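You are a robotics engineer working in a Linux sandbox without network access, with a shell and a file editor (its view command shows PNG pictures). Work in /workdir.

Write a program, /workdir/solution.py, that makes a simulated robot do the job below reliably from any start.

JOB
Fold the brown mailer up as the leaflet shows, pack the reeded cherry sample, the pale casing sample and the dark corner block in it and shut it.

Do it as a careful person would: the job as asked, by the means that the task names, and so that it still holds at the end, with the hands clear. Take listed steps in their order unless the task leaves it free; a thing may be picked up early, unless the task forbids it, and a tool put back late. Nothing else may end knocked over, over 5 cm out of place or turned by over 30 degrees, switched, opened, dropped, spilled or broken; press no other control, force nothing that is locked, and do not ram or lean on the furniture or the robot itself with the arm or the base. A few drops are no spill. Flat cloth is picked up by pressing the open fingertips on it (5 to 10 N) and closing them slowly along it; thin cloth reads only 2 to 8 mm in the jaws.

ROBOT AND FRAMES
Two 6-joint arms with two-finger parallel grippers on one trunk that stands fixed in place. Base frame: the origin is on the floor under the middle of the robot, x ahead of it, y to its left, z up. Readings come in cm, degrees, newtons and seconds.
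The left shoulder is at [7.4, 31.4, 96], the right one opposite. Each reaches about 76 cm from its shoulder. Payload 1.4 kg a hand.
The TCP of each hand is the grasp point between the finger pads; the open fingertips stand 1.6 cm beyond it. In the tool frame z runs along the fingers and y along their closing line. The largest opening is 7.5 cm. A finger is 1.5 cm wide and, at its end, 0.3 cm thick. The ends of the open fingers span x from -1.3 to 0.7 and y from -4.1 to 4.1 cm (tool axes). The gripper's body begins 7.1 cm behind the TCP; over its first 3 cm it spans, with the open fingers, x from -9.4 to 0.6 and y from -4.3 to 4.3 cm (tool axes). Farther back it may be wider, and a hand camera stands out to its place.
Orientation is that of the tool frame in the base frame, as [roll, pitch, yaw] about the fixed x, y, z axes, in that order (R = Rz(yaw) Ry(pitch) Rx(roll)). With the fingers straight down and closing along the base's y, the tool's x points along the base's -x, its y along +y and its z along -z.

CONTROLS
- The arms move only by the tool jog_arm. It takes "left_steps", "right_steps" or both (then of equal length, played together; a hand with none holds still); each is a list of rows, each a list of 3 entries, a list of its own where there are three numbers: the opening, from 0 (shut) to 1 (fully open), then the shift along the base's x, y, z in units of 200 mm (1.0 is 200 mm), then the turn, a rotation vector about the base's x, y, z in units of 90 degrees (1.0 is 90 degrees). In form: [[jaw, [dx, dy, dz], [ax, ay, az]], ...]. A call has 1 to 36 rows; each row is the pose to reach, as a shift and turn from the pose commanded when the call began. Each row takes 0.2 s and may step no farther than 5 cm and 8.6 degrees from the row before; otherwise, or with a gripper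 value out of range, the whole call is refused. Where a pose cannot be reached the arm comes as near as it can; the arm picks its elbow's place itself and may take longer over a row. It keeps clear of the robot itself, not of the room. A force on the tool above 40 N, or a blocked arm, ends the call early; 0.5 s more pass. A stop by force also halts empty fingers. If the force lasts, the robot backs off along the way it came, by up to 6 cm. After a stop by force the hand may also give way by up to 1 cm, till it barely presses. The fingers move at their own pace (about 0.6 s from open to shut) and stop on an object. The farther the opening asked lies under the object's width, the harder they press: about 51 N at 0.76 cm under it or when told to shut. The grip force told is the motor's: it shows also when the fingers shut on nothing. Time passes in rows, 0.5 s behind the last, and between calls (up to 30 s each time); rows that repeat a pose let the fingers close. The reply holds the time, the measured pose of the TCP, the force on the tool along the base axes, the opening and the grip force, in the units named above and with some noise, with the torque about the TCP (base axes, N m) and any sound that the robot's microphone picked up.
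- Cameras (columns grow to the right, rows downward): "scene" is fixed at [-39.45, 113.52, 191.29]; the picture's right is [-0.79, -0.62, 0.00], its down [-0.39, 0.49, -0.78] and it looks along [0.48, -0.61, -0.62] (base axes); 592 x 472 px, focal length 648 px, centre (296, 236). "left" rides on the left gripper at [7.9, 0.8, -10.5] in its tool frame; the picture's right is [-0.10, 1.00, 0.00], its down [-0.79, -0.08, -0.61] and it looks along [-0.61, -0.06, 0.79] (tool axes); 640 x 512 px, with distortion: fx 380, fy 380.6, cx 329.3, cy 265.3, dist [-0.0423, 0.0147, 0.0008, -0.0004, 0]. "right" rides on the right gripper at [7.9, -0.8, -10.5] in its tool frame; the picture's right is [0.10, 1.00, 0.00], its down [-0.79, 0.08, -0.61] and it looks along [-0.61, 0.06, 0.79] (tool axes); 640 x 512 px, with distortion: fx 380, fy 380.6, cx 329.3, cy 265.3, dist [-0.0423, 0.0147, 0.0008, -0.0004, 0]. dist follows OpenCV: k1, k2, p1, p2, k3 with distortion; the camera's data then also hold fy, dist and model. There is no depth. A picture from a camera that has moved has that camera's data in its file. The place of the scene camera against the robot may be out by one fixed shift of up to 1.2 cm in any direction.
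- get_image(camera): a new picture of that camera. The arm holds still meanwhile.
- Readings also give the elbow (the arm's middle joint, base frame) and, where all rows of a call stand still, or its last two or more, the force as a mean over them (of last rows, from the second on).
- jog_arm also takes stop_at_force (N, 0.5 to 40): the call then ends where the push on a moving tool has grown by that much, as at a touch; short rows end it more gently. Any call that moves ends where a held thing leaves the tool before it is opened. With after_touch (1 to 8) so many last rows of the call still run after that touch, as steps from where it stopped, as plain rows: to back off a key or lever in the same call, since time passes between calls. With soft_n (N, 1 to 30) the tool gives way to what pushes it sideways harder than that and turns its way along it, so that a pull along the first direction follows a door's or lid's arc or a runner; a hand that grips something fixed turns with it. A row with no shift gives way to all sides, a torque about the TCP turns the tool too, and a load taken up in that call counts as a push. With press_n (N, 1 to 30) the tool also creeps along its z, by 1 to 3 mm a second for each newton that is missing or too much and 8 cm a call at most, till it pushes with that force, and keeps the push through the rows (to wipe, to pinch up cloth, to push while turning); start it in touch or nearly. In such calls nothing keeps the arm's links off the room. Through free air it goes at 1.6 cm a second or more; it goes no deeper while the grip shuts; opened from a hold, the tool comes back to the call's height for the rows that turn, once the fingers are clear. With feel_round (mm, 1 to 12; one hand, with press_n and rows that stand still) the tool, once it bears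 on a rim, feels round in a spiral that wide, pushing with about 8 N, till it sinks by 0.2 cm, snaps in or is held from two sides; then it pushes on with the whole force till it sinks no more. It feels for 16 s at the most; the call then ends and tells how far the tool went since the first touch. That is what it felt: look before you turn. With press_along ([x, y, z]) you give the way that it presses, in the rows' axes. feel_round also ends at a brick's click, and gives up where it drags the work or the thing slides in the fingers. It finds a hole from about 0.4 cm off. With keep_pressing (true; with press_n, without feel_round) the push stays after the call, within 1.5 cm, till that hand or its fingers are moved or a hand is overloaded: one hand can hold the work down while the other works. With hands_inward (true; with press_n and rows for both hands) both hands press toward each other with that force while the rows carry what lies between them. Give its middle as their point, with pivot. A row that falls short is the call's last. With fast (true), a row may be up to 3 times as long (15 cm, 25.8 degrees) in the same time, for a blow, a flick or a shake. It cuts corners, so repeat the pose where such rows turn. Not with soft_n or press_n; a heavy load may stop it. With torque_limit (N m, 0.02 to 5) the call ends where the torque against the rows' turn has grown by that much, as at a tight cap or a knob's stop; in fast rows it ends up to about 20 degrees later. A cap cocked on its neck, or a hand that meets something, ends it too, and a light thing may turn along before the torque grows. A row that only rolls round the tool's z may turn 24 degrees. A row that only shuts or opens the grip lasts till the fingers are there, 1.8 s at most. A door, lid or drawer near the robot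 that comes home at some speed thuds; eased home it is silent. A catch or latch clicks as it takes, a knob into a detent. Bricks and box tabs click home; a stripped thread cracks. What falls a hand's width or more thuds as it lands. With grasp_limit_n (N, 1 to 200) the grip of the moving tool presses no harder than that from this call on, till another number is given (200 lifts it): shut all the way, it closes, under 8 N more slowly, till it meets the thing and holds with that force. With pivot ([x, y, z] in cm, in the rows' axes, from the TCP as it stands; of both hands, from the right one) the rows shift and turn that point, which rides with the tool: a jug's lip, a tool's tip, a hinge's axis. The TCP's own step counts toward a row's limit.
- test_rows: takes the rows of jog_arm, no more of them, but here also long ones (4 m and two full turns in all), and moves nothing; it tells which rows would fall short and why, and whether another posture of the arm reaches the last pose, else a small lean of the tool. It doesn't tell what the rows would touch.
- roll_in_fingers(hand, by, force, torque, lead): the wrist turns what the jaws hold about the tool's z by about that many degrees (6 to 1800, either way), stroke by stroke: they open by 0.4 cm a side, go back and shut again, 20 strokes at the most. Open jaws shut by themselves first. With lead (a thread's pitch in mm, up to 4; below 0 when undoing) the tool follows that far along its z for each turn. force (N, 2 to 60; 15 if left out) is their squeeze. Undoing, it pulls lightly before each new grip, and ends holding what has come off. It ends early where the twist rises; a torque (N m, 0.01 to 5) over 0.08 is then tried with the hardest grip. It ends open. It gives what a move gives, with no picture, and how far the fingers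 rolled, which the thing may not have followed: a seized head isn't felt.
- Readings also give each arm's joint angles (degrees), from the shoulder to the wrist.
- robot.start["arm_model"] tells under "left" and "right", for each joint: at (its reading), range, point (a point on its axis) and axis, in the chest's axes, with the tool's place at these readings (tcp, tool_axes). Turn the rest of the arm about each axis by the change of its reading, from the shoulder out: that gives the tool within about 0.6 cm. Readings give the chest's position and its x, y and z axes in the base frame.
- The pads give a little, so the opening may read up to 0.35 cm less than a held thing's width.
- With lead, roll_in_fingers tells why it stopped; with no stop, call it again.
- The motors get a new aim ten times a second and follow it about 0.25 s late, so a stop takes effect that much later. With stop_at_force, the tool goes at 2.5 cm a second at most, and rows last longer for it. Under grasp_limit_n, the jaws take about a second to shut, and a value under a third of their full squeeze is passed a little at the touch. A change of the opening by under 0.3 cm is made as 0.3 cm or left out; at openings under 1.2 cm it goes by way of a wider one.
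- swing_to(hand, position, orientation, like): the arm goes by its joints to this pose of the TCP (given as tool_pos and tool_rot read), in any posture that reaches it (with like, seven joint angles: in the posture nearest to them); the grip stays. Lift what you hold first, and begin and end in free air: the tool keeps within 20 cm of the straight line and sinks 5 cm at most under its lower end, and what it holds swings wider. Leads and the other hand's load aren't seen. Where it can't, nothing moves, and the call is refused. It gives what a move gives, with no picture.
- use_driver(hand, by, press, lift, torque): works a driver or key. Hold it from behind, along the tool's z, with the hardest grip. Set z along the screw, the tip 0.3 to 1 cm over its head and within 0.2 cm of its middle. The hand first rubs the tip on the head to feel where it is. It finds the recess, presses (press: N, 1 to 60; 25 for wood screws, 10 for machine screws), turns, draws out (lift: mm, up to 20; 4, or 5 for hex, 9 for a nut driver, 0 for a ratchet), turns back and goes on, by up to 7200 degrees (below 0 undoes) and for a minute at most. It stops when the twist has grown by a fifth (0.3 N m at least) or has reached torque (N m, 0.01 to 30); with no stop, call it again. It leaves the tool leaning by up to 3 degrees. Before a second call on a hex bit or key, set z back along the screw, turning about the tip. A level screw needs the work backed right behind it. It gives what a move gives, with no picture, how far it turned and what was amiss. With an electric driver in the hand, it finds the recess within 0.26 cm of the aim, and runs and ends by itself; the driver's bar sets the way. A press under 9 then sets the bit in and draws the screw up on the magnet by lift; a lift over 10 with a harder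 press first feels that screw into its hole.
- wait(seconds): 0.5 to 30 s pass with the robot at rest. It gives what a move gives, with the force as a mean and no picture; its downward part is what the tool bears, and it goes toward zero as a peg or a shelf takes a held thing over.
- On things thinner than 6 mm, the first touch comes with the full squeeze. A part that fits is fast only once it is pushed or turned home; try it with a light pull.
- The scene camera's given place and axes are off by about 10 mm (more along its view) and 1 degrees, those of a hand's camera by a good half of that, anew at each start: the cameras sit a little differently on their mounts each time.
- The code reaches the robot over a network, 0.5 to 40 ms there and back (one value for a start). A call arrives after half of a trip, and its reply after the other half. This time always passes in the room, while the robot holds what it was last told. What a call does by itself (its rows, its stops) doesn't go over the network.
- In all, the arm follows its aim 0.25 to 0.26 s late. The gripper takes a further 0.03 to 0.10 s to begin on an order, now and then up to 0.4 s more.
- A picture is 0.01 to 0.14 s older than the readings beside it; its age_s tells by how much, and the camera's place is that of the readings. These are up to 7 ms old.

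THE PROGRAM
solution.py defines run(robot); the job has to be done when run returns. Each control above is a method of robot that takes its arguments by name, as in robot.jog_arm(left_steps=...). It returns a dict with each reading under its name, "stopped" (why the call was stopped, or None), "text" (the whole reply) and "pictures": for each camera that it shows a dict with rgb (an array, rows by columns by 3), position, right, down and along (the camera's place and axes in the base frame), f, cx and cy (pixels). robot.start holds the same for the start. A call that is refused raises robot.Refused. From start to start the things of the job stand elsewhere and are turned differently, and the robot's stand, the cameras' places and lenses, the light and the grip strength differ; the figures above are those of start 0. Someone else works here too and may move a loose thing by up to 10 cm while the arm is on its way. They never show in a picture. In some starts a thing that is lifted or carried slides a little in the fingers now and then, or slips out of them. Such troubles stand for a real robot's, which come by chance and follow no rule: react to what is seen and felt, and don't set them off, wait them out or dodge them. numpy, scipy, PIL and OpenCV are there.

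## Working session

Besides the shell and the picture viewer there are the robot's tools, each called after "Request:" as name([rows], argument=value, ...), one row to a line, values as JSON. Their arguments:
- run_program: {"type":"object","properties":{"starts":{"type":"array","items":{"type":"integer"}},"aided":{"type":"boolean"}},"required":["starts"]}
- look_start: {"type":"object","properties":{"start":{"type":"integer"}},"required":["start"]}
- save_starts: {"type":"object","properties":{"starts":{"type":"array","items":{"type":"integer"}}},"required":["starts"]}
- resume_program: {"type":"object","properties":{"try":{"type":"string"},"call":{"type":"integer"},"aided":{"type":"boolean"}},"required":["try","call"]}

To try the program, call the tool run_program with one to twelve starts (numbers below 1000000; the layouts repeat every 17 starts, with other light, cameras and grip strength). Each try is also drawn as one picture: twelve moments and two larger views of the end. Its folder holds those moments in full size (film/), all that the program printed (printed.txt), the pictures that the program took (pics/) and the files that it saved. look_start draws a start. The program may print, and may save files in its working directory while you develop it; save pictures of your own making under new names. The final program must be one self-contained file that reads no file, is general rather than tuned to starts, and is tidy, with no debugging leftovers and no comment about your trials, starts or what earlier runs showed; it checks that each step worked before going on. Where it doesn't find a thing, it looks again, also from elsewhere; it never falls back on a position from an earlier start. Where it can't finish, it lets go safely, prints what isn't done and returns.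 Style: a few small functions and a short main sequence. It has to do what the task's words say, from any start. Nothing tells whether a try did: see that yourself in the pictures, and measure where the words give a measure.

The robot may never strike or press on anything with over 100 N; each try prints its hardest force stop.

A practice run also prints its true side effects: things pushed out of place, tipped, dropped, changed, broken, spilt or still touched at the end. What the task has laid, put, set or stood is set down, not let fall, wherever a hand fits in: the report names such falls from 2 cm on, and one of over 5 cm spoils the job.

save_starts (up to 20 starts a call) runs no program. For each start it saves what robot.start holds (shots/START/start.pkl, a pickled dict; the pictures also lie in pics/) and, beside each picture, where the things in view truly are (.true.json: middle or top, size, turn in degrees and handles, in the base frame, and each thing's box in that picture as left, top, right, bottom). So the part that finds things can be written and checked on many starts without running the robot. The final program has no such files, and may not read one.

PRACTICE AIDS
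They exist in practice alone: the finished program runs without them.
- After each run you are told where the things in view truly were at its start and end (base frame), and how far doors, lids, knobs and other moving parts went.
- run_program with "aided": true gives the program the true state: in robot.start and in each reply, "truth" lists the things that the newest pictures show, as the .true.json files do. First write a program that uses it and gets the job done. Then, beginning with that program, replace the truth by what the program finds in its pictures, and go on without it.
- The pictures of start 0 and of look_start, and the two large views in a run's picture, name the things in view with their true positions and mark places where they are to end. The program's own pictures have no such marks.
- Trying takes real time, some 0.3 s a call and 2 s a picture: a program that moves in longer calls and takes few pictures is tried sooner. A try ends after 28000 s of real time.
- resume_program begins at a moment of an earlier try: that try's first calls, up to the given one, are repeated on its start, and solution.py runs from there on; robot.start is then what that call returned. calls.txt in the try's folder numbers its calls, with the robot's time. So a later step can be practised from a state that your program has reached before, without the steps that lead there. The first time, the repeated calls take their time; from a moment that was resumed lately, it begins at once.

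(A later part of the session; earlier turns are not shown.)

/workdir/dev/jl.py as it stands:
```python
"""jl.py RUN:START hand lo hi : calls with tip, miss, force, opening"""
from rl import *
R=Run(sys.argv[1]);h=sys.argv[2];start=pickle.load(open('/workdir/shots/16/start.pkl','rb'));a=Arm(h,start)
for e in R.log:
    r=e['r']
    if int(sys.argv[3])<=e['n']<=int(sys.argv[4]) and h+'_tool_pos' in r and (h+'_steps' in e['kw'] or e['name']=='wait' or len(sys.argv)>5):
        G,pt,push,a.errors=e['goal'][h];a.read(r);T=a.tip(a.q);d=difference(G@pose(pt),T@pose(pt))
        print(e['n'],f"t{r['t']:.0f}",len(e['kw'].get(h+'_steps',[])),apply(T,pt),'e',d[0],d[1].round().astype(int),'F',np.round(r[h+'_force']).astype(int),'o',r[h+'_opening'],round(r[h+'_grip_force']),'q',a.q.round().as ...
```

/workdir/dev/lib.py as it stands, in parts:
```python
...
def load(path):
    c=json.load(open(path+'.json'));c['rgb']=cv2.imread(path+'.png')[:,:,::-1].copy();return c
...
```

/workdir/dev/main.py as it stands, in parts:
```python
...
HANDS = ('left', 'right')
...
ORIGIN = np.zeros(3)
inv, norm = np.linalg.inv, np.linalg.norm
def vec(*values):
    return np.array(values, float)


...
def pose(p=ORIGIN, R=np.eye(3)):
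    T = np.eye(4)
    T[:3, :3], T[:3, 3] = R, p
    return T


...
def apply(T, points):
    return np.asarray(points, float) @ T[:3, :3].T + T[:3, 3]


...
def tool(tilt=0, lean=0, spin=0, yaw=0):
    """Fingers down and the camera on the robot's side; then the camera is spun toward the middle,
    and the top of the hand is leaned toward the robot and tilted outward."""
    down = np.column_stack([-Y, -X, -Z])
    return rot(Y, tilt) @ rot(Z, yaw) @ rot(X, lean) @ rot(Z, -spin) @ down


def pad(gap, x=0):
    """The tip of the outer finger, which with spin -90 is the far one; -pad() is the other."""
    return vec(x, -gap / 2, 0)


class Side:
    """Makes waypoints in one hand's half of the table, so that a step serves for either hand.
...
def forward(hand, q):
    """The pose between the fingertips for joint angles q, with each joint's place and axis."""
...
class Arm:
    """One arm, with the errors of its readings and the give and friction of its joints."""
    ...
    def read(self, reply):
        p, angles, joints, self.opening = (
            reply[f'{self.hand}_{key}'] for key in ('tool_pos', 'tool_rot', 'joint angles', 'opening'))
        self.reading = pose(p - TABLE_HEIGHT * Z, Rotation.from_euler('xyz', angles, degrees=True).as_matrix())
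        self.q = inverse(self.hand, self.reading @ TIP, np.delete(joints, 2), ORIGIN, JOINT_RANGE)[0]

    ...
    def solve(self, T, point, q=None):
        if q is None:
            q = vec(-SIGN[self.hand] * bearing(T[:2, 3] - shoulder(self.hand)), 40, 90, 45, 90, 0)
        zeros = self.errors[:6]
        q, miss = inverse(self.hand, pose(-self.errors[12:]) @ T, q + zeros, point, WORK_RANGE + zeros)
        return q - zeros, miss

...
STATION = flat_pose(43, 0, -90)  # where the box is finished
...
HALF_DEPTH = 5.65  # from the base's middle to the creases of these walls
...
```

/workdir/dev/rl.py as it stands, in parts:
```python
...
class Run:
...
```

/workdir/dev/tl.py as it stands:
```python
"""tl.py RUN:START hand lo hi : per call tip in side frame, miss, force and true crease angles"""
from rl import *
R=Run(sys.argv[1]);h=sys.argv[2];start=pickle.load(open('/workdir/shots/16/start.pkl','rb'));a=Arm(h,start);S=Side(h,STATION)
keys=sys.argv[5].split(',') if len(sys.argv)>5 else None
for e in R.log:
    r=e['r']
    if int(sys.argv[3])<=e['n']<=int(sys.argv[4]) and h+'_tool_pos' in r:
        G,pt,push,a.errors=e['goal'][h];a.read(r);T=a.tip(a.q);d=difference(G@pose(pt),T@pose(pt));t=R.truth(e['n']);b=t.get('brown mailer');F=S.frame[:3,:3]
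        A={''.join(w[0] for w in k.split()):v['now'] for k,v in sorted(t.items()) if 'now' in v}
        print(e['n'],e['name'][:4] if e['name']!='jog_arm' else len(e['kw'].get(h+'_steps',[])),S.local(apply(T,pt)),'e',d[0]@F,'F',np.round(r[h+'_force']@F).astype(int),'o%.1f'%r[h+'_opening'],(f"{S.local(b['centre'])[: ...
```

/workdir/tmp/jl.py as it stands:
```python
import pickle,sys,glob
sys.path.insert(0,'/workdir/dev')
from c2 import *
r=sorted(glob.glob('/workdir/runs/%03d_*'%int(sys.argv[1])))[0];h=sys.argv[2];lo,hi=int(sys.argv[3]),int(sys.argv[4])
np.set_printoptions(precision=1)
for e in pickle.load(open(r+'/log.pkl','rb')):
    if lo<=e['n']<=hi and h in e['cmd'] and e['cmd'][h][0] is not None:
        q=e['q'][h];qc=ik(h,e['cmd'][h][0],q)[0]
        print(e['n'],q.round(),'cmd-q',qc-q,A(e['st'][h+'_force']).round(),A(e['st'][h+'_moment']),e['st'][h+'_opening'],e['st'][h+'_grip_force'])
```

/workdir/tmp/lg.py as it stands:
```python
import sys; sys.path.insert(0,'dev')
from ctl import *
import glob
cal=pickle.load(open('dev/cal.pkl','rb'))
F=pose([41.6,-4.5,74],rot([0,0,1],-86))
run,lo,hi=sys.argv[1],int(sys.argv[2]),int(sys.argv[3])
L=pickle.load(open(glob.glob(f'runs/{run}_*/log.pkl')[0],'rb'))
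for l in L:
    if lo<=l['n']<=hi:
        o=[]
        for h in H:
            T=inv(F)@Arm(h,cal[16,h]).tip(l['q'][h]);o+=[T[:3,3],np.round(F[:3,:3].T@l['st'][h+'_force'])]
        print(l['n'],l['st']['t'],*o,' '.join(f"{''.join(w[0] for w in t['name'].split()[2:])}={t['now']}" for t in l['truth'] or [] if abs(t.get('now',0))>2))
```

```bash
cd /workdir; python dev/tl.py 93:7 right 575 603 bw,l,tf; echo; python dev/tl.py 91:5 right 479 512 bw,l,tf;
```

```text
575 15 [10.6  1.3 23.8] e [-0.1 -0.  -0.2] F [ 0 -1  0] o6.0 [-0.9 -0.5] -85 t0 bw=90 l=-1 tf=58  
576 6 [ 1.7  2.8 20.3] e [ 0.2 -0.2 -0.1] F [-2  7  2] o6.0 [-0.9 -0.5] -85 t0 bw=90 l=-1 tf=58  
577 9 [ 1.6  1.5 17.2] e [-0.   0.   0.8] F [ 2 -7  3] o6.0 [-1.  -0.5] -85 t0 bw=91 l=10 tf=88  
578 2 [ 1.4  1.3 17. ] e [-0.2 -0.2  0.6] F [ 2 -3  6] o6.0 [-1.  -0.5] -85 t0 bw=91 l=11 tf=93  
579 2 [ 1.4  1.1 16.7] e [-0.2 -0.3  0.3] F [ 1 -2  6] o6.0 [-1.  -0.5] -85 t0 bw=91 l=8 tf=100  
580 2 [ 1.9  0.8 15.4] e [ 0.3 -0.6 -0.9] F [-1 -1  4] o6.0 [-1.  -0.5] -85 t0 bw=91 l=4 tf=115  
581 2 [ 1.8  1.  15.5] e [ 0.2 -0.4 -0.9] F [ 0 -5  1] o6.0 [-1.  -0.5] -85 t0 bw=91 l=3 tf=117  
582 3 [ 1.8  1.5 15.3] e [ 0.2  0.1 -1. ] F [-1  7  4] o3.5 [-0.9 -0.5] -85 t0 bw=90 l=4 tf=125  
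583 7 [ 1.9 -0.6 14.1] e [ 0.1  0.6 -0.5] F [-2  7  3] o3.5 [-0.9 -0.5] -85 t0 bw=91 l=17 tf=124  
584 2 [ 2.  -1.  14.1] e [ 0.2  0.3 -0.5] F [0 4 2] o3.5 [-0.8 -0.8] -85 t0 bw=91 l=17 tf=124  
585 2 [ 2.  -1.1 14.1] e [ 0.2  0.2 -0.5] F [0 1 0] o3.5 [-0.8 -0.9] -86 t0 bw=91 l=16 tf=124  
586 2 [ 2.1 -1.5 14.3] e [ 0.2 -0.2 -0.3] F [ 2 -2  0] o3.5 [-0.7 -1.4] -86 t0 bw=91 l=16 tf=123  
587 2 [ 2.1 -1.5 14.5] e [ 0.3 -0.2 -0.1] F [ 1 -1  0] o3.5 [-0.7 -1.5] -85 t1 bw=91 l=14 tf=124  
588 8 [ 2.2 -3.3 12.5] e [0.2 0.4 0.6] F [1 4 4] o3.6 [-0.7 -1.6] -86 t0 bw=91 l=29 tf=125  
589 2 [ 2.  -3.4 11.8] e [ 0.1  0.2 -0. ] F [2 0 6] o3.6 [-0.8 -1.6] -86 t0 bw=91 l=32 tf=128  
590 2 [ 2.1 -3.5 11.8] e [ 0.1  0.2 -0.1] F [-1  2  3] o3.6 [-0.8 -1.6] -86 t0 bw=91 l=33 tf=127  
591 2 [ 2.1 -3.5 11.8] e [ 0.1  0.1 -0. ] F [1 1 1] o3.6 [-0.9 -1.7] -85 t0 bw=91 l=33 tf=127  
592 5 [ 2.  -4.5  9.9] e [0.  0.1 0.1] F [3 0 6] o3.7 [-0.9 -1.6] -85 t0 bw=91 l=45 tf=128  
593 3 [ 2.  -4.8  8.6] e [-0.1  0.1  0.1] F [ 2 -1  5] o3.8 [-0.9 -1.5] -85 t0 bw=91 l=54 tf=127  
594 3 [ 2.  -5.1  7. ] e [-0.1  0.  -0. ] F [0 0 6] o3.8 [-1.1 -1.3] -85 t0 bw=91 l=66 tf=124  
595 13 [ 1.6 -2.4  9.5] e [-0.3  0.2  0.2] F [-1  3  2] o6.0 [-1.  -1.8] -87 t0 bw=91 l=66 tf=105  
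596 2 [ 1.8 -2.4  9.5] e [-0.1  0.3  0.2] F [-1  1  2] o6.0 [-1.  -1.9] -87 t0 bw=91 l=66 tf=105  
597 2 [ 1.7 -2.6  9.5] e [-0.2  0.1  0.2] F [-1  4  2] o6.0 [-1.  -1.9] -87 t0 bw=91 l=66 tf=104  
598 7 [ 2.5 -4.2  6.3] e [ 0.6 -1.1 -0.4] F [ 4 -4 18] o6.0 [-0.5 -2.6] -87 t0 l=92 tf=88  
599 2 [ 2.1 -3.6  6.3] e [ 0.2 -0.5 -0.4] F [ 6 -6 16] o6.0 [-1. -2.] -87 t0 l=92 tf=88  
600 2 [ 2.1 -3.6  6.4] e [ 0.2 -0.5 -0.3] F [ 1  0 10] o6.0 [-1. -2.] -87 t0 l=92 tf=88  
601 wait [ 2.1 -3.6  6.4] e [ 0.1 -0.5 -0.3] F [ 1 -1 10] o6.0 [-1. -2.] -87 t0 l=92 tf=88  
602 7 [ 1.9 -2.1 13.7] e [ 0.1 -0.2 -0.1] F [-1 -1 -3] o6.0 [-1. -2.] -87 t0 bw=91 l=92 tf=88  
603 15 [22.8 -5.9 18. ] e [ 0.1 -0.1 -0. ] F [-1 -3 -1] o0.0 [-1. -2.] -87 t0 bw=91 l=92 tf=88  

479 9 [ 1.2  1.7 17.2] e [-0.2  0.1  0.8] F [ 2 -5  4] o6.0 [-0.6 -0.8] -86 t0 bw=91 l=10 tf=90  
480 2 [ 1.2  1.6 17. ] e [-0.2 -0.   0.7] F [ 1 -2  6] o6.0 [-0.6 -0.8] -86 t0 bw=91 l=10 tf=93  
481 2 [ 1.3  1.3 16.3] e [-0.1 -0.3 -0.1] F [1 1 5] o6.0 [-0.6 -0.8] -86 t0 bw=91 l=4 tf=108  
482 2 [ 1.5  1.4 16. ] e [ 0.1 -0.2 -0.4] F [0 0 3] o6.0 [-0.6 -0.8] -86 t0 bw=91 l=4 tf=112  
483 2 [ 1.3  1.5 16.1] e [-0.1 -0.2 -0.3] F [ 1 -4  2] o6.0 [-0.6 -0.8] -86 t0 bw=91 l=4 tf=112  
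484 3 [ 1.3  1.6 15.9] e [-0.1  0.  -0.4] F [-2  4  4] o3.7 [-0.6 -0.8] -86 t0 bw=90 l=4 tf=115  
485 7 [ 1.4 -0.7 14.6] e [-0.1  0.4 -0. ] F [0 2 4] o3.7 [-0.6 -0.8] -86 t0 bw=91 l=16 tf=116  
486 2 [ 1.5 -0.8 14.5] e [-0.1  0.2 -0.1] F [-2  4  4] o3.7 [-0.6 -0.8] -86 t0 bw=91 l=16 tf=116  
487 2 [ 1.5 -0.8 14.5] e [-0.   0.3 -0.1] F [ 2 -4  3] o3.7 [-0.6 -0.8] -86 t0 bw=91 l=16 tf=116  
488 2 [ 1.5 -0.8 14.6] e [-0.   0.3 -0. ] F [-2  1  1] o3.7 [-0.6 -0.8] -86 t0 bw=91 l=17 tf=115  
489 2 [ 1.6 -0.8 14.6] e [ 0.   0.2 -0. ] F [-1  3  0] o3.7 [-0.5 -0.8] -86 t0 bw=91 l=17 tf=115  
490 8 [ 1.8 -3.7 11.8] e [ 0.1 -0.3 -0. ] F [-1  2  4] o3.7 [-0.5 -0.8] -87 t0 bw=91 l=40 tf=110  
491 2 [ 1.9 -3.7 11.6] e [ 0.2 -0.2 -0.3] F [ 3 -7  6] o3.8 [-0.5 -0.8] -87 t0 bw=91 l=41 tf=110  
492 2 [ 1.8 -3.8 11.5] e [ 0.1 -0.3 -0.4] F [ 3 -4  4] o3.7 [-0.5 -0.8] -87 t0 bw=91 l=42 tf=111  
493 2 [ 1.9 -3.6 11.5] e [ 0.2 -0.2 -0.3] F [ 0 -1  1] o3.7 [-0.5 -0.8] -87 t0 bw=91 l=42 tf=111  
494 2 [ 1.7 -3.7 11.5] e [ 0.1 -0.3 -0.3] F [ 1 -2  2] o3.7 [-0.5 -0.8] -87 t0 bw=91 l=42 tf=111  
495 5 [ 1.8 -4.6  9.7] e [ 0.1 -0.2 -0.2] F [1 0 4] o3.7 [-0.6 -0.7] -86 t0 bw=91 l=53 tf=111  
496 2 [ 1.9 -4.6  9.4] e [ 0.2 -0.2 -0.4] F [ 0 -1  4] o3.7 [-0.6 -0.7] -86 t0 bw=91 l=56 tf=109  
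497 2 [ 1.9 -4.6  9.5] e [ 0.2 -0.2 -0.4] F [ 0 -1  0] o3.7 [-0.6 -0.7] -86 t0 bw=91 l=56 tf=109  
498 2 [ 1.8 -4.6  9.5] e [ 0.1 -0.2 -0.4] F [ 1 -1  0] o3.7 [-0.6 -0.7] -86 t0 bw=91 l=56 tf=109  
499 2 [ 1.9 -4.5  9.5] e [ 0.2 -0.1 -0.3] F [-1 -1  0] o3.7 [-0.6 -0.7] -86 t0 bw=91 l=55 tf=109  
500 3 [ 2.  -4.7  8.2] e [ 0.3  0.  -0.3] F [1 0 3] o4.0 [-0.7 -0.4] -84 t0 bw=91 l=62 tf=106  
501 2 [ 1.9 -4.8  8.3] e [ 0.1 -0.1 -0.1] F [ 0  1 -3] o4.0 [-0.7 -0.4] -84 t0 bw=91 l=62 tf=105  
502 2 [ 2.  -4.7  8.3] e [ 0.2  0.  -0.1] F [ 1 -2  1] o4.0 [-0.7 -0.4] -84 t0 bw=91 l=62 tf=105  
503 2 [ 1.9 -4.7  8.3] e [ 0.2 -0.  -0.1] F [ 1 -1  0] o4.0 [-0.7 -0.4] -84 t0 bw=91 l=62 tf=105  
504 2 [ 1.9 -4.7  8.3] e [ 0.2 -0.  -0.1] F [0 0 2] o4.0 [-0.7 -0.4] -84 t0 bw=91 l=62 tf=105  
505 3 [ 1.9 -4.9  6.9] e [ 0.1  0.1 -0. ] F [1 0 7] o4.0 [-0.8 -0.3] -83 t0 bw=91 l=70 tf=104  
506 13 [ 1.7 -2.   9.4] e [0.1 0.4 0.1] F [-1  4  1] o6.0 [-0.7 -0.5] -83 t0 bw=91 l=71 tf=103  
507 2 [ 1.8 -2.1  9.4] e [0.1 0.3 0.1] F [-1  4  0] o6.0 [-0.7 -0.5] -83 t0 bw=91 l=71 tf=103  
508 2 [ 1.7 -2.2  9.4] e [0.1 0.3 0.1] F [ 2 -1  1] o6.0 [-0.7 -0.5] -83 t0 bw=91 l=71 tf=103  
509 7 [ 2.3 -3.6  6.3] e [ 0.6 -0.7 -0.3] F [ 3 -3 14] o6.0 [-0.5 -0.8] -86 t0 bw=91 l=92 tf=88  
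510 2 [ 2.  -3.5  6.3] e [ 0.3 -0.6 -0.3] F [ 6 -4 14] o6.0 [-0.8 -0.7] -86 t0 bw=91 l=92 tf=88  
511 2 [ 1.8 -3.3  6.4] e [ 0.1 -0.4 -0.3] F [ 4 -3 15] o6.0 [-1.1 -0.6] -85 t0 bw=91 l=92 tf=88  
512 wait [ 1.7 -3.3  6.4] e [ 0.1 -0.4 -0.3] F [ 4 -4 14] o6.0 [-1.1 -0.5] -85 t0 bw=91 l=92 tf=88  
```

```bash
cd /workdir
cat dev/ed.py; cat dev/dry2.py; python dev/tl.py 94:3 left 358 368; python dev/jl.py 94:3 left 360 367; grep -n "^366\|^367\|^ *366\|^ *367" runs/094_start3/calls.txt | cut -c1-400; python - <<'E'
import sys;sys.path.insert(0,'dev')
from rl import *
R=Run('94:3')
for n in (365,366,367): print(n,R.by[n]['r']['text'][:900],'\n')
E
```

```text
class F:
    def __init__(s,name):
        import glob;s.p=glob.glob(f'/workdir/src/{name}*.py')[0];s.s=open(s.p).read()
    def rep(s,a,b,cnt=1):
        assert s.s.count(a)==cnt,(a,s.s.count(a));s.s=s.s.replace(a,b);return s
    def between(s,a,b,new):
        i=s.s.index(a);j=s.s.index(b,i) if b else len(s.s);s.s=s.s[:i]+new+s.s[j:];return s
    def save(s):
        open(s.p,'w').write(s.s);import runpy;runpy.run_path('/workdir/dev/build.py')
"""reach check of the new code against a mock that follows commands; vision is bypassed"""
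import sys,os,pickle;sys.path.insert(0,'/workdir/dev');os.chdir('/workdir/tmp')
import main as M
from main import *
np.set_printoptions(precision=1,suppress=True,linewidth=250)
class Mock:
    class Refused(Exception): pass
    def __init__(s):
        s.start=pickle.load(open('/workdir/shots/16/start.pkl','rb'));A={h:Arm(h,s.start) for h in HANDS};s.T={h:A[h].reading for h in HANDS};s.q={h:A[h].q for h in HANDS};s.t=0;s.n=0
    def rep(s):
        r=dict(text='',stopped=None,heard='click, click');s.n+=1
        for h in HANDS:
            r[h+'_tool_pos']=s.T[h][:3,3]+74*Z;r[h+'_tool_rot']=Rotation.from_matrix(s.T[h][:3,:3]).as_euler('xyz',True);r[h+'_joint angles']=np.insert(s.q[h],2,0);r[h+'_opening']=.2
        return r
    def jog_arm(s,**k):
        for h in HANDS:
            c=s.T[h]
            for j,d,w in k.get(h+'_steps',[]):
                s.T[h]=pose(c[:3,3]+vec(*d)*20,Rotation.from_rotvec(vec(*w)*90,degrees=True).as_matrix()@c[:3,:3]);s.q[h]=inverse(h,s.T[h]@TIP,s.q[h],ORIGIN,JOINT_RANGE)[0]
        s.t+=.2*len(k.get('left_steps') or k['right_steps'])+.5;return s.rep()
    def wait(s,seconds): s.t+=seconds;return s.rep()
plan=Arm.plan
def planned(a,ways,*r):
    q=a.goal
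    for w in ways:
        q,m=a.solve(w.T,w.point,q)
        if m>.15 or q[2]<33: print('  near',[f.name for f in __import__('traceback').extract_stack()[-6:-2] if f.name not in('go','move','<dictcomp>')],a.hand,round(m,2),w.T[:3,3],q.round())
    return plan(a,ways,*r)
Arm.plan=planned
def see(s,h,*c,guesses=({},)):
    s.expect({**{n:s.mailer.folds.get(n,0) for n in c},**guesses[0]});s.picture=P();s.expect({'back':83 if s.mailer.folds.get('back',0)>70 else 0});return [s.mailer.folds.get(n,0) for n in c]
Job.see=see
class P:
    hue=0
    def fit(s,m,*a): return m,m.folds['back']
    def scan(s,m,c): return m.folds[c]
    def at(s,*a): return 1
Job.look=lambda s,c:P();Job.note_samples=lambda s,p:s.samples;M.grips=lambda *a:True
r=Mock();job=Job(r);M.STATION[0,3]=float(os.environ.get('SX',43));job.mailer=Mailer(FLAT_PLACE);job.samples=dict(zip(KINDS,[Sample(vec(57,29),0),Sample(vec(61,20),-10),Sample(vec(46,-46),-10)]))
job.move({h:[aloft(h)] for h in HANDS})
print([[job.arms[h].reaches(w) for w in close_views(h,apply(FLAT_PLACE,BLANK_MIDDLE))+outlooks(h)] for h in HANDS])
for f in sys.argv[1:] or 'fold_back_wall fold_front_wall fold_right_side fold_left_side pack_samples fold_wings close_box'.split():
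    getattr(M,f)(job);print(f,r.n,round(r.t))
358 4 [21.6 -6.9 18.1] e [-0.2 -0.1  0.1] F [ 0 -1 -3] o0.0 [-1.3 -0.9] -90 t0 bw=88 fw=90 lwt=86 rbe=90 rfe=90 riw=93 row=90 rwt=88  
360 9 [14.8 -0.4  4.1] e [ 0.1 -0.2 -0.3] F [ 1 -1  3] o6.0 [-1.3 -0.9] -90 t0 lbe=86 lfe=89 low=51 lwt=86 rbe=90 rfe=90 riw=93 row=90 rwt=88  
361 2 [14.7 -0.2  4.2] e [-0.   0.  -0.2] F [ 0  1 -2] o6.0 [-1.2 -0.9] -90 t0 lbe=86 lfe=89 low=51 lwt=86 rbe=90 rfe=90 riw=93 row=90 rwt=88  
362 7 [11.6 -0.3  3.4] e [ 0.1 -0.  -0.1] F [ 2 -2  2] o6.0 [-1.2 -0.9] -90 t0 lbe=86 lfe=89 low=56 lwt=89 rbe=90 rfe=90 riw=93 row=90 rwt=88  
363 11 [ 9.  -0.4  3.6] e [ 0.3 -0.2 -0.5] F [ 5 -2  2] o6.0 [-1.2 -0.9] -90 t0 lbe=90 lfe=90 low=90 lwt=97 rbe=90 rfe=90 riw=93 row=90 rwt=88  
364 2 [ 8.9 -0.5  3.7] e [ 0.3 -0.3 -0.4] F [ 2  2 -2] o6.0 [-1.2 -0.9] -90 t0 lbe=90 lfe=90 low=90 lwt=97 rbe=90 rfe=90 riw=93 row=90 rwt=88  
365 2 [ 8.9 -0.5  3.7] e [ 0.2 -0.3 -0.4] F [ 2  0 -2] o6.0 [-1.2 -0.9] -90 t0 lbe=90 lfe=90 low=90 lwt=97 rbe=90 rfe=90 riw=93 row=90 rwt=88  
366 13 [ 8.5 -0.3  3.7] e [-0.2 -0.1  1.8] F [ 4 -3  3] o4.5 [-1.3 -0.9] -90 t0 fw=90 lbe=90 lfe=90 liw=29 low=90 lwt=100 rbe=90 rfe=90 riw=93 row=90 rwt=88  
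367 21 [ 6.2 -0.5  3.2] e [-31.8  14.5 -19.8] F [-1  1  0] o6.5 [-1. -1.] -90 t0 fw=90 lbe=90 lfe=90 liw=19 low=90 lwt=99 rbe=90 rfe=90 riw=93 row=90 rwt=88  
360 t659 9 [42.6 14.8  4.1] e [-0.2  0.1 -0.3] [0 1 0] F [-1  1  3] o 6.02 0 q [  4  33 135 -33  46  40]  
361 t660 2 [42.8 14.7  4.2] e [ 0.  -0.  -0.2] [0 0 0] F [ 1  0 -2] o 6.02 0 q [  4  33 135 -33  46  40]  
362 t662 7 [42.7 11.6  3.4] e [-0.   0.1 -0.1] [0 0 0] F [-2  2  2] o 6.01 0 q [ 10  36 135 -39  50  45]  
363 t665 11 [42.6  9.   3.6] e [-0.2  0.3 -0.5] [1 0 0] F [-2  5  2] o 6.03 1 q [ 28  28 120  -1  86  35]  
364 t666 2 [42.5  8.9  3.7] e [-0.3  0.3 -0.4] [1 1 0] F [ 2  2 -2] o 6.03 2 q [ 29  28 120   0  87  36]  
365 t667 2 [42.5  8.9  3.7] e [-0.3  0.2 -0.4] [1 1 0] F [ 0  2 -2] o 6.05 1 q [ 29  28 120   0  87  36]  
366 t670 13 [42.7  8.5  3.7] e [-0.1 -0.2  1.8] [-1  0  0] F [-3  4  3] o 4.51 1 q [ 37  35 106  18 107  33]  
367 t671 21 [42.5  6.2  3.2] e [ 14.5 -31.8 -19.8] [ -1 -28   0] F [ 1 -1  0] o 6.51 0 q [ 37  36 106  18 107  33]  
366:366 669.6 s jog_arm
367:367 671.0 s jog_arm
365 t: 667.0
left_tool_pos: [41.39, 6.64, 79.51]
left_tool_rot: [-157.6, 23.9, -169.2]
left_force: [0.2, 2.0, -2.2]
left_moment: [0.08, -0.08, 0.0]
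left_opening: 6.05
left_grip_force: 1.3
left_joint angles: [28.7, 28.3, 0.0, 119.7, -0.2, 86.8, 35.6]
left_elbow: [18.71, 23.0, 119.19]
right_tool_pos: [41.44, -10.38, 77.5]
right_tool_rot: [-174.8, 27.4, -177.4]
right_force: [-2.7, -2.5, 3.4]
right_moment: [0.3, -0.08, 0.08]
right_opening: 0.9
right_grip_force: 33.9
right_joint angles: [33.5, 33.4, 0.0, 112.5, 12.7, 108.2, 28.6]
right_elbow: [19.81, -20.9, 118.01]
left joints allow a turn about the tool's z of: [160.0, -80.0]
chest position: [-0.01, -0.01, 95.98]
chest axes: [[1.0, 0.0, 0.0], [0.0, 1.0, 0.0], [0.0, 0.0, 1.0]]
stops so far: 1, the hardest at 40 N 

366 t: 669.6
left_tool_pos: [41.52, 6.84, 78.78]
left_tool_rot: [177.4, 26.8, 178.6]
left_force: [-3.0, 3.5, 2.6]
left_moment: [-0.04, -0.03, 0.05]
left_opening: 4.51
left_grip_force: 0.7
left_joint angles: [36.8, 34.8, 0.0, 105.9, 18.4, 107.3, 32.8]
left_elbow: [19.7, 19.78, 117.7]
left hand out of reach, approached as far as the arm can: row 10 (row 10: the arm would meet the other arm; short by 0.4 cm and 2.0 degrees)
right_tool_pos: [41.44, -10.4, 77.5]
right_tool_rot: [-174.8, 27.4, -177.4]
right_force: [-0.7, -2.3, 3.4]
right_moment: [0.26, -0.05, -0.03]
right_opening: 0.9
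right_grip_force: 34.1
right_joint angles: [33.5, 33.4, 0.0, 112.5, 12.7, 108.3, 28.6]
right_elbow: [19.81, -20.9, 118.01]
left joints allow a turn about the tool's z of: [0.0, -80.0]
chest position: [-0.02, -0.01, 95.98]
chest axes: [[1.0, 0.0, 0.0001], [0.0, 1.0, 0.0], [-0.0001, 0.0, 1.0]]
stops so far: 1, the hard 

367 t: 671.0
left_tool_pos: [41.32, 6.4, 78.25]
left_tool_rot: [178.0, 26.4, 178.5]
left_force: [1.4, -1.3, 0.0]
left_moment: [0.0, -0.05, 0.0]
left_opening: 6.51
left_grip_force: 0.3
left_joint angles: [37.1, 35.7, 0.0, 105.8, 17.7, 106.7, 32.9]
left_elbow: [19.9, 19.5, 117.38]
left hand out of reach, approached as far as the arm can: row 4 (row 4: the arm would meet the other arm; short by 2.5 cm and 1.0 degrees)
right_tool_pos: [41.44, -10.24, 77.48]
right_tool_rot: [-175.1, 27.4, -177.4]
right_force: [-1.7, -2.1, 3.6]
right_moment: [0.07, -0.12, -0.06]
right_opening: 0.88
right_grip_force: 34.0
right_joint angles: [33.6, 33.4, 0.0, 112.4, 12.6, 108.0, 28.7]
right_elbow: [19.8, -20.81, 118.01]
left joints allow a turn about the tool's z of: [0.0, -80.0]
chest position: [-0.01, -0.01, 95.98]
chest axes: [[1.0, 0.0, 0.0], [0.0, 1.0, 0.0], [0.0, 0.0, 1.0]]
stops so far: 1, the hardest at 40  
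```

```bash
cd /workdir; cat > tmp/t20.py <<'E'
import sys;sys.path.insert(0,'/workdir/dev')
from rl import *
def P(r,h): return pose(r[h+'_tool_pos'],Rotation.from_euler('xyz',r[h+'_tool_rot'],degrees=True).as_matrix())
def seg(T,a,b): return apply(T,np.linspace(a,b,12))
for d in sorted(glob.glob('/workdir/runs/0[89]*_start*')):
    if not os.path.exists(d+'/log.pkl'): continue
    try: log,_=pickle.load(open(d+'/log.pkl','rb'))
    except Exception as e: continue
    best=[]
    for e in log:
        r=e['r']
        if 'left_tool_pos' in r and 'right_tool_pos' in r:
            A,B=P(r,'left'),P(r,'right')
            ds=[norm(apply(A,p)-apply(B,p)) for p in ([-4.4,0,-8],[-4.4,0,-13],[-8.3,0,-16.6],[-4.4,0,-24],[7.9,0,-10.5])]
            best.append((ds[2],e['n'],np.round(ds,1),[k for k in r if 'out of reach' in k]))
    best.sort(key=lambda x:x[0]);print(os.path.basename(d),best[0][1:],[ (b[1],b[2]) for b in best if b[3]])
E
python tmp/t20.py; grep -l "meet the other" runs/*/log.* 2>/dev/null | head -20
```

```text
085_start14 (1, array([27.9, 27.9, 27.8, 27.8, 28. ]), []) []
085_start16 (89, array([29.1, 29.5, 27. , 30.2, 38. ]), []) []
085_start6 (59, array([30.4, 29.9, 27.3, 29. , 37.8]), []) []
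086_start14 (1, array([27.9, 27.9, 27.9, 27.9, 28. ]), []) []
086_start16 (1, array([27.9, 27.9, 27.9, 27.9, 28. ]), []) []
086_start6 (1, array([28.1, 28.1, 28.1, 28.1, 28.1]), []) []
087_start14 (261, array([13.9, 15.1, 13.3, 19.3, 26.2]), []) []
087_start16 (1, array([27.9, 27.9, 27.9, 27.9, 28. ]), []) []
088_start16 (0, array([33.2, 33.3, 33.4, 33.5, 33.3]), []) []
089_start16 (0, array([33.2, 33.3, 33.4, 33.5, 33.3]), []) []
090_start10 (280, array([14.1, 15.5, 14.1, 20.4, 25.8]), []) []
090_start6 (257, array([14.3, 15.4, 13.6, 19.5, 26.2]), []) []
091_start0 (250, array([13.3, 14.6, 12.7, 18.8, 26.1]), []) []
091_start10 (276, array([14.2, 15.6, 14. , 20.2, 26.1]), []) []
091_start5 (258, array([14.3, 15.2, 13.6, 18.7, 26.4]), []) []
091_start7 (285, array([13.9, 15.6, 14.5, 20.7, 25.8]), []) []
093_start7 (297, array([15.1, 16. , 13.8, 19.3, 27.3]), []) [(324, array([43.9, 47.8, 50.9, 56.6, 45.9]))]
094_start1 (278, array([13.6, 15. , 13.3, 20. , 26.2]), []) []
094_start17 (283, array([13.6, 14.7, 13. , 19. , 25.8]), []) []
094_start2 (254, array([13.9, 15.2, 14.1, 19.5, 25.6]), []) []
094_start3 (286, array([13.4, 14.3, 12. , 18.1, 26.2]), []) [(367, array([15.7, 15.2, 14.7, 14.3, 16.3])), (366, array([16.2, 15.7, 15.1, 14.5, 16.7]))]
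runs/008_start16/log.pkl
runs/009_start16/log.pkl
runs/010_start16/log.pkl
runs/030_start16/log.pkl
runs/094_start3/log.pkl
```

```bash
cd /workdir; cat > tmp/t20.py <<'E'
import sys;sys.path.insert(0,'/workdir/dev')
from rl import *
def P(r,h): return pose(r[h+'_tool_pos'],Rotation.from_euler('xyz',r[h+'_tool_rot'],degrees=True).as_matrix())
def J(r,h): return forward(h,np.delete(r[h+'_joint angles'],2))[1]
for d in sorted(glob.glob('/workdir/runs/0[89]*_start*')):
    if not os.path.exists(d+'/log.pkl'): continue
    try: log,_=pickle.load(open(d+'/log.pkl','rb'))
    except Exception as e: continue
    best=[]
    for e in log:
        r=e['r']
        if 'left_tool_pos' in r and 'right_tool_pos' in r:
            A,B=P(r,'left'),P(r,'right')
            ds=[norm(apply(A,p)-apply(B,p)) for p in ([7.9,0,-10.5],[-4.4,0,-8],[-4.4,0,-13],[-8.3,0,-16.6])]+list(norm(J(r,'left')-J(r,'right'),axis=1)[3:])
            best.append((ds[5],e['n'],np.round(ds,1),[k for k in r if 'out of reach' in k]))
    best.sort(key=lambda x:x[0])
    if best[0][0]<20: print(os.path.basename(d),best[0][1:],[ (b[1],b[2]) for b in best if b[3]])
for d in ('008','009','010','030'):
    s=open(glob.glob(f'/workdir/runs/{d}_start16/log.pkl')[0],'rb').read();i=s.index(b'meet the other');print(d,s[max(0,i-900):i+80].decode('latin1').split('t: ')[-1][:900].replace('\n',' | '))
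E
python tmp/t20.py
```

```text
087_start14 (261, array([26.2, 13.9, 15.1, 13.3, 19. , 12.2, 15.2]), []) []
090_start10 (279, array([25.8, 14.1, 15.6, 14.1, 19.6, 12.8, 15.6]), []) []
090_start6 (257, array([26.2, 14.3, 15.4, 13.6, 19. , 12.2, 15.4]), []) []
091_start0 (250, array([26.1, 13.3, 14.6, 12.7, 18.5, 11.5, 14.6]), []) []
091_start10 (278, array([26. , 14.2, 15.6, 14.1, 19.7, 12.8, 15.7]), []) []
091_start5 (321, array([17. , 16.7, 16.3, 15.9, 19.1, 12. , 16.3]), []) []
091_start7 (285, array([25.8, 13.9, 15.6, 14.5, 19.9, 13.2, 15.6]), []) []
093_start7 (297, array([27.3, 15.1, 16. , 13.8, 19.4, 12.8, 16. ]), []) [(324, array([45.9, 43.9, 47.8, 50.9, 53.8, 49.5, 47.9]))]
094_start1 (278, array([26.2, 13.6, 15. , 13.3, 19.2, 12.2, 15. ]), []) []
094_start17 (360, array([16.2, 16.2, 15.8, 15.5, 18.7, 11.4, 15.8]), []) []
094_start2 (325, array([16.3, 16.1, 16.1, 16. , 19.4, 12.1, 16. ]), []) []
094_start3 (367, array([16.3, 15.7, 15.2, 14.7, 18. , 10.6, 15.2]), ['left hand out of reach, approached as far as the arm can']) [(367, array([16.3, 15.7, 15.2, 14.7, 18. , 10.6, 15.2])), (366, array([16.7, 16.2, 15.7, 15.1, 18.3, 11. , 15.6]))]
008 ´záG®{GejD](G@M³33333GÀ'ÌÌÌÌÌÍG@RfffffejFGjG](G@VGeueh}(h¡Nh¢G@C@h£](G@F¸QìGÀ\(õÂ\G@S× | =p¤eh¥](GÀc0G@.333333G@aÓ33333eh§](G?ã333333G¿ÙG@.eh©](G?±ë¸QìG?Íp£× | =qGeh«Gh¬G@Fffffffh­](G@B333333G@Q³33333GG@GLÌÌÌÌÍG@Gó33333G@OG¿ñeh¯](G@;³33333G@,G@Z,(õÂ\eh±](G@?333333GÀ\(õÂG@S¸Që¸eh³](GÀdðG@GÀUó33333ehµ](G?öffffffG@G¿ðeh·](G?záG®{G?záG®{G?¸Që¸eh¹G@®záG®hºG?¹h»](G@IÌÌÌÌÌÍG@;æfffffGG@]YG@7æfffffG@XS33333GÀDffffffeh½](G@-ÌÌÌÌÌÍGÀ2³33333G@]Ó33333eh¿](G¿¸Që¸G¿záG®{G@Wÿ\(õÂehÁ](](G?ðGG?*6âëC-e](GG?ðGe](G¿*6âëC-GG?ðeehÆhÇj«jbj­](G@e@GÀQejéjê9right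 hand out of reach, approached as far as the arm canProw 1 (row 1: the arm would 
009 ?ðG?´záG®{GejV](G@D&fffffG@'333333G@RÌÌÌÌÍejXGjY](G@VGeueh}(h¡Nh¢G@!ÌÌÌÌÌÍh£](G@F\(õÂGÀõÂ\(öG@Rñë¸Reh¥](GÀcPG@-ÌÌÌÌÌÍG@aÃ33333eh§](G¿þffffffG?ôÌÌÌÌÌÍG@4³33333eh©](G?±ë¸QìG?ÑG®záHG?záG®{eh«Gh¬G@F@h­](G@BG@RÆfffffGG@CG@JLÌÌÌÌÍG@PfffffGÀeh¯](G@<LÌÌÌÌÍG@+G@Y±ë¸Reh±](G@:³33333GÀ£× | =p¤G@TµÂ\(öeh³](GÀd¬ÌÌÌÌÍG@GÀUó33333ehµ](G¿ôÌÌÌÌÌÍGÀffffffG?ñeh·](G¿¸Që¸G¿záG®{G¿¤záG®{eh¹G@záG®{hºGh»](G@L¦fffffG@-333333GG@_G@<G@Xó33333GÀA³33333eh½](G@%ffffffGÀ6¸Që¸G@^ffffffeh¿](G¿¸Që¸G¿záG®{G@Wÿ\(õÂehÁ](](G?ðGG?3©*0U2ae](GG?ðGe](G¿3©*0U2aGG?ðeehÆhÇj«j j­](GGÀDe9right hand out of reach, approached as far as the arm canProw 1 (row 1: the arm would 
010 ?ðG?´záG®{GejÀ](G@MÌÌÌÌÍG@G@RÌÌÌÌÍejÂGjÃ](G@VGeueh}(h¡Nh¢G@ h£](G@FÂ\(öGÀ333333G@SáG®{eh¥](G@f0G@>G@R¬ÌÌÌÌÍeh§](GG¿ÉG@2LÌÌÌÌÍeh©](G?ÄzáG®{G?Ç | =p£× | G?©eh«Gh¬G@FLÌÌÌÌÍh­](G@CÌÌÌÌÌÍG@OÌÌÌÌÍGG@MG@Dó33333G@OÌÌÌÌÌÍGÀNeh¯](G@9³33333G@+aG®záG@Zÿ\(õÂeh±](G@:(õÂ\GÀ333333G@Tÿ\(õÂeh³](GÀdÌÌÌÌÍG@GÀUó33333ehµ](G¿àG¿ñG@eh·](G¿záG®{G?záG®{G¿záG®{eh¹G@ë¸QìhºGh»](G@MÌÌÌÌÍG@'333333GG@_¬ÌÌÌÌÍG@=G@YfffffGÀA@eh½](G@#ÌÌÌÌÌÍGÀ7Ê=p£× | G@^z=p£× | eh¿](G¿¸Që¸G¿záG®{G@Wÿ\(õÂehÁ](](G?ðGG?3©*0U2ae](GG?ðGe](G¿3©*0U2aGG?ðeehÆhÇj­jj¯](GGÀTe9right hand out of reach, approached as far as the arm canProw 1 (row 1: the arm would 
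030 ](G@@G?üÌÌÌÌÌÍG@Sæfffffej°G?û333333j±](G@VGeueh}(h¡Nh¢G@cfffffh£](G@DP£× | =qGÀQë¸RG@Vµ¸Qëeh¥](G@e9G@:³33333G@eÙeh§](GÀG@"ÌÌÌÌÌÍG?Éeh©](G?ÈQë¸RG¿ÄzáG®{G¿Ð£× | =p¤eh«G?Î¸Që¸h¬G@Mh­](G@HÀG@F³33333GG@MÌÌÌÌÍG@PfffffG@\ó33333G@Eó33333eh¯](G@3\(õÃG@,ffffffG@\\(õÂeh±](G@Dp£× | =G?×®záG®G@RÜÌÌÌÌÍeh³](G@`|ÌÌÌÌÍG?øG@fffffffehµ](G?¹G¿ìÌÌÌÌÌÍG@2æfffffeh·](G?¤záG®{G?· | =p£× | G¿¸Që¸eh¹GhºG@EÀh»](G@8G@J@GG@XàG?öffffffG@H&fffffG@Aeh½](G@:èõÂ\)GÀ4\(õÃG@\fffffeh¿](G¿¤záG®{G¿záG®{G@Wÿ\(õÂehÁ](](G?ðGG?3©*0U2ae](GG?ðGe](G¿3©*0U2aGG?ðeehÆhÇj](GGÀQejjejjjTjUjVjW8left hand out of reach, approached as far as the arm canRrow 15 (row 15: the arm would 
```

```bash
cd /workdir; cat > tmp/t21.py <<'E'
import sys;sys.path.insert(0,'/workdir/dev')
from rl import *
start=pickle.load(open('/workdir/shots/16/start.pkl','rb'));A={h:Arm(h,start) for h in HANDS};S={h:Side(h,STATION) for h in HANDS}
def pts(h,w):
    q,m=A[h].solve(w.T,w.point);T,pl,_=forward(h,q);return q,m,np.array([apply(T,p) for p in ([7.9,0,-12.1],[-4.4,0,-9.6],[-4.4,0,-14.6])]+list(pl[3:]))
def work(h,tilt,gap,lean=28): return S[h](vec(10,.3,1.6),tool(tilt,lean),ORIGIN,gap,pad(gap))
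def d(a,b):
    D=norm(a[2][:,None]-b[2][None],axis=2);return D.diagonal().round(1),round(D.min(),1),b[0].round(),round(b[1],2)
w=pts('left',work('left',0,4.5))
for y,lean,z in (.3,28,2.8),(3,28,2.8),(-3,28,2.8),(-3,36,2.8),(0,40,2.8),(-3,40,2.8),(-3,40,3.5),(-3.5,44,3.5),(3,20,4):
    print('left lock holder',y,lean,z,d(w,pts('right',S['right']([9.5,y,z],tool(0,lean)))))
w=pts('right',work('right',0,4.5))
for x,t in (5,24),(5,28),(5,30),(6,24),(6,28):
    print('right lock holder',x,t,d(w,pts('left',S['left']([x,-HALF_DEPTH,3.35],tool(t,0,-90)))))
E
python tmp/t21.py; python dev/lg.py 94:3 150 300 | grep -i "stopp" ; grep STOPPED runs/09*/log.txt | cut -c1-200
```

```text
left lock holder 0.3 28 2.8 (array([17.3, 17.3, 17.3, 20.6, 13.4, 17.3]), np.float64(13.4), array([ 32.,  33., 111.,  11., 104.,  29.]), np.float64(0.0))
left lock holder 3 28 2.8 (array([17.5, 17.5, 17.5, 20.7, 13.8, 17.5]), np.float64(13.8), array([ 30.,  37., 105.,  14., 104.,  27.]), np.float64(0.0))
left lock holder -3 28 2.8 (array([17.6, 17.6, 17.6, 20.9, 13.6, 17.6]), np.float64(13.6), array([ 35.,  29., 119.,   9., 106.,  32.]), np.float64(0.0))
left lock holder -3 36 2.8 (array([17.8, 17.9, 18.1, 22.1, 14.5, 18.1]), np.float64(14.5), array([ 37.,  26., 127.,  -3., 111.,  32.]), np.float64(0.0))
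left lock holder 0 40 2.8 (array([17.4, 17.4, 17.6, 21.9, 14. , 17.6]), np.float64(14.0), array([ 36.,  29., 125.,  -8., 112.,  29.]), np.float64(0.0))
left lock holder -3 40 2.8 (array([17.9, 18.1, 18.4, 22.8, 15.1, 18.4]), np.float64(15.1), array([ 39.,  26., 131., -10., 114.,  31.]), np.float64(0.0))
left lock holder -3 40 3.5 (array([17.8, 18.2, 18.4, 22.8, 15.1, 18.4]), np.float64(15.1), array([ 39.,  24., 130.,  -8., 114.,  31.]), np.float64(0.0))
left lock holder -3.5 44 3.5 (array([18.1, 18.5, 18.9, 23.8, 16.1, 19. ]), np.float64(16.1), array([ 41.,  24., 135., -15., 117.,  32.]), np.float64(0.0))
left lock holder 3 20 4 (array([18.1, 17.9, 18.1, 21. , 14.8, 18.1]), np.float64(14.8), array([28., 40., 94., 29., 99., 27.]), np.float64(0.0))
right lock holder 5 24 (array([25.9, 13.8, 15.1, 19. , 12.1, 15.1]), np.float64(12.1), array([ 35.,  33., 109.,  25.,  70., -53.]), np.float64(0.0))
right lock holder 5 28 (array([26.3, 14.5, 16.1, 20.3, 13.4, 16.1]), np.float64(13.4), array([ 33.,  31., 112.,  21.,  67., -54.]), np.float64(0.0))
right lock holder 5 30 (array([26.5, 14.8, 16.6, 21. , 14.1, 16.6]), np.float64(14.1), array([ 32.,  31., 113.,  19.,  65., -54.]), np.float64(0.0))
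right lock holder 6 24 (array([26.9, 14.7, 16.1, 19.9, 13.1, 16.1]), np.float64(13.1), array([ 33.,  32., 110.,  25.,  70., -54.]), np.float64(0.0))
right lock holder 6 28 (array([27.3, 15.4, 17.1, 21.3, 14.5, 17.1]), np.float64(14.5), array([ 32.,  31., 113.,  21.,  66., -55.]), np.float64(0.0))
runs/091_start10/log.txt:#98 t138 STOPPED stopped in row 13 (left hand): the force on the tool passed its limit at 40 N (the readings are from after the stop); the commanded pose is now the measured o
runs/091_start7/log.txt:#286 t492 STOPPED stopped in row 2 (right hand): the force on the tool passed its limit at 43 N (the readings are from after the stop); the commanded pose is now the measured o
runs/093_start7/log.txt:#297 t509 STOPPED stopped in row 13 (right hand): the held thing left the tool; the commanded pose is now the measured one
runs/093_start7/log.txt:#300 t512 STOPPED stopped in row 2 (right hand): the force on the tool passed its limit at 42 N (the readings are from after the stop); the commanded pose is now the measured o
runs/094_start1/log.txt:#374 t683 STOPPED stopped in row 2 (left hand): the held thing left the tool; the commanded pose is now the measured one
runs/094_start1/log.txt:#375 t684 STOPPED stopped in row 1 (left hand): the held thing left the tool; the commanded pose is now the measured one
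runs/094_start3/log.txt:#86 t123 STOPPED stopped in row 13 (left hand): the force on the tool passed its limit at 40 N (the readings are from after the stop); the commanded pose is now the measured on
```

```bash
cd /workdir; python dev/jl.py 94:3 left 82 88; python dev/jl.py 94:3 right 82 88; python dev/jl.py 91:10 left 94 100;  python dev/lg.py 94:3 70 100
```

```text
82 t116 5 [39.8  7.8 16.6] e [0.3 0.2 0. ] [0 0 0] F [ 5 -2  2] o 0.0 43 q [24 23 92 50 75 27]  
84 t119 8 [41.1  9.   1.8] e [0.4 0.  0.3] [0 0 0] F [2 0 2] o 0.0 43 q [32 52 76 54 91  0]  
85 t120 3 [40.7  9.  -0.2] e [ 0.   0.1 -0.2] [0 0 0] F [-2  2  8] o 0.0 43 q [32 55 77 51 91  0]  
86 t123 13 [53.1  4.  -0.2] e [-0.4  0.3 -0.2] [0 1 0] F [0 0 0] o 0.0 0 q [29 61 65 34 91  1] stopped in row 13 (left hand): the force on the tool passed its limit at 40 N (the readings are from after the stop); the commanded pose is now the measured one 
87 t129 25 [28.  38.  22.7] e [ 0.  -0.  -0.3] [0 0 0] F [-1  0 -1] o 0.0 43 q [-15   1 103  78  91 -16]  
82 t116 5 [ 39.5 -21.8  16.2] e [ 0.  -0.  -0.4] [0 0 0] F [-1  1  0] o 0.0 42 q [  4  16 102  53  72   4]  
84 t119 8 [ 52.4 -20.2   1.6] e [ 0.1 -0.1  0.1] [0 0 0] F [ 1 -1  2] o 0.0 41 q [14 53 74 43 94 -1]  
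85 t120 3 [ 51.7 -20.3  -0.1] e [-0.6 -0.2 -0.1] [0 2 0] F [-2 -2  6] o 0.0 41 q [14 55 74 42 93 -1]  
86 t123 13 [ 41.3 -24.9   0. ] e [0.1 0.1 0. ] [0 1 0] F [-4  0  0] o 0.0 41 q [10 43 99 39 94 -1] stopped in row 13 (left hand): the force on the tool passed its limit at 40 N (the readings are from after the stop); the commanded pose is now the measured one 
88 t133 18 [ 27.8 -38.1  22.9] e [-0.2 -0.1 -0.1] [0 0 0] F [ 0  1 -2] o 0.0 43 q [-16  -1 103  78  94 -19]  
94 t132 5 [39.6  7.9 16.4] e [ 0.1  0.  -0.1] [0 0 0] F [ 6 -2  0] o 0.0 44 q [23 22 94 48 75 29]  
96 t134 8 [44.2 10.1  1.6] e [ 0.2 -0.2  0.1] [-1  0  0] F [1 0 2] o 0.0 44 q [27 54 73 51 92  2]  
97 t135 3 [43.8 10.5 -0.2] e [-0.2  0.2 -0.2] [0 0 0] F [ 1 -1  8] o 0.0 45 q [27 56 74 50 92  2]  
98 t138 13 [52.8  7.5 -0.2] e [-0.3 -0.1 -0.2] [0 1 0] F [ 2 -2  0] o 0.0 0 q [25 58 69 33 91  2] stopped in row 13 (left hand): the force on the tool passed its limit at 40 N (the readings are from after the stop); the commanded pose is now the measured one 
99 t143 23 [27.9 37.9 22.8] e [-0.1 -0.1 -0.2] [0 0 0] F [-2 -1 -4] o 0.0 45 q [-17   1 102  78  92 -14]  
77 r 95 42.6,-11.8 153.8 | 42.0,-12.2,74.1 154 t0  | 
83 r 96 41.2,-5.9 128.1 | 40.3,-6.4,74.2 129 t0  | 
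86 STOPPED stopped in row 13 (left hand): the force on the tool passed its limit at 40 N (the readings are from after the stop); the commanded pose is no
86   trouble in move stopped in row 13 (left hand): the force on the tool passed its limit at 40 N (the readings are from after the stop); the commanded 
87 let_go left
88 let_go right
91 r 93 41.1,-7.3 95.9 | 40.4,-7.8,74.2 96 t0  | 
97 r 98 43.7,-9.7 59.5 | 43.0,-9.9,74.2 60 t0  | 
```

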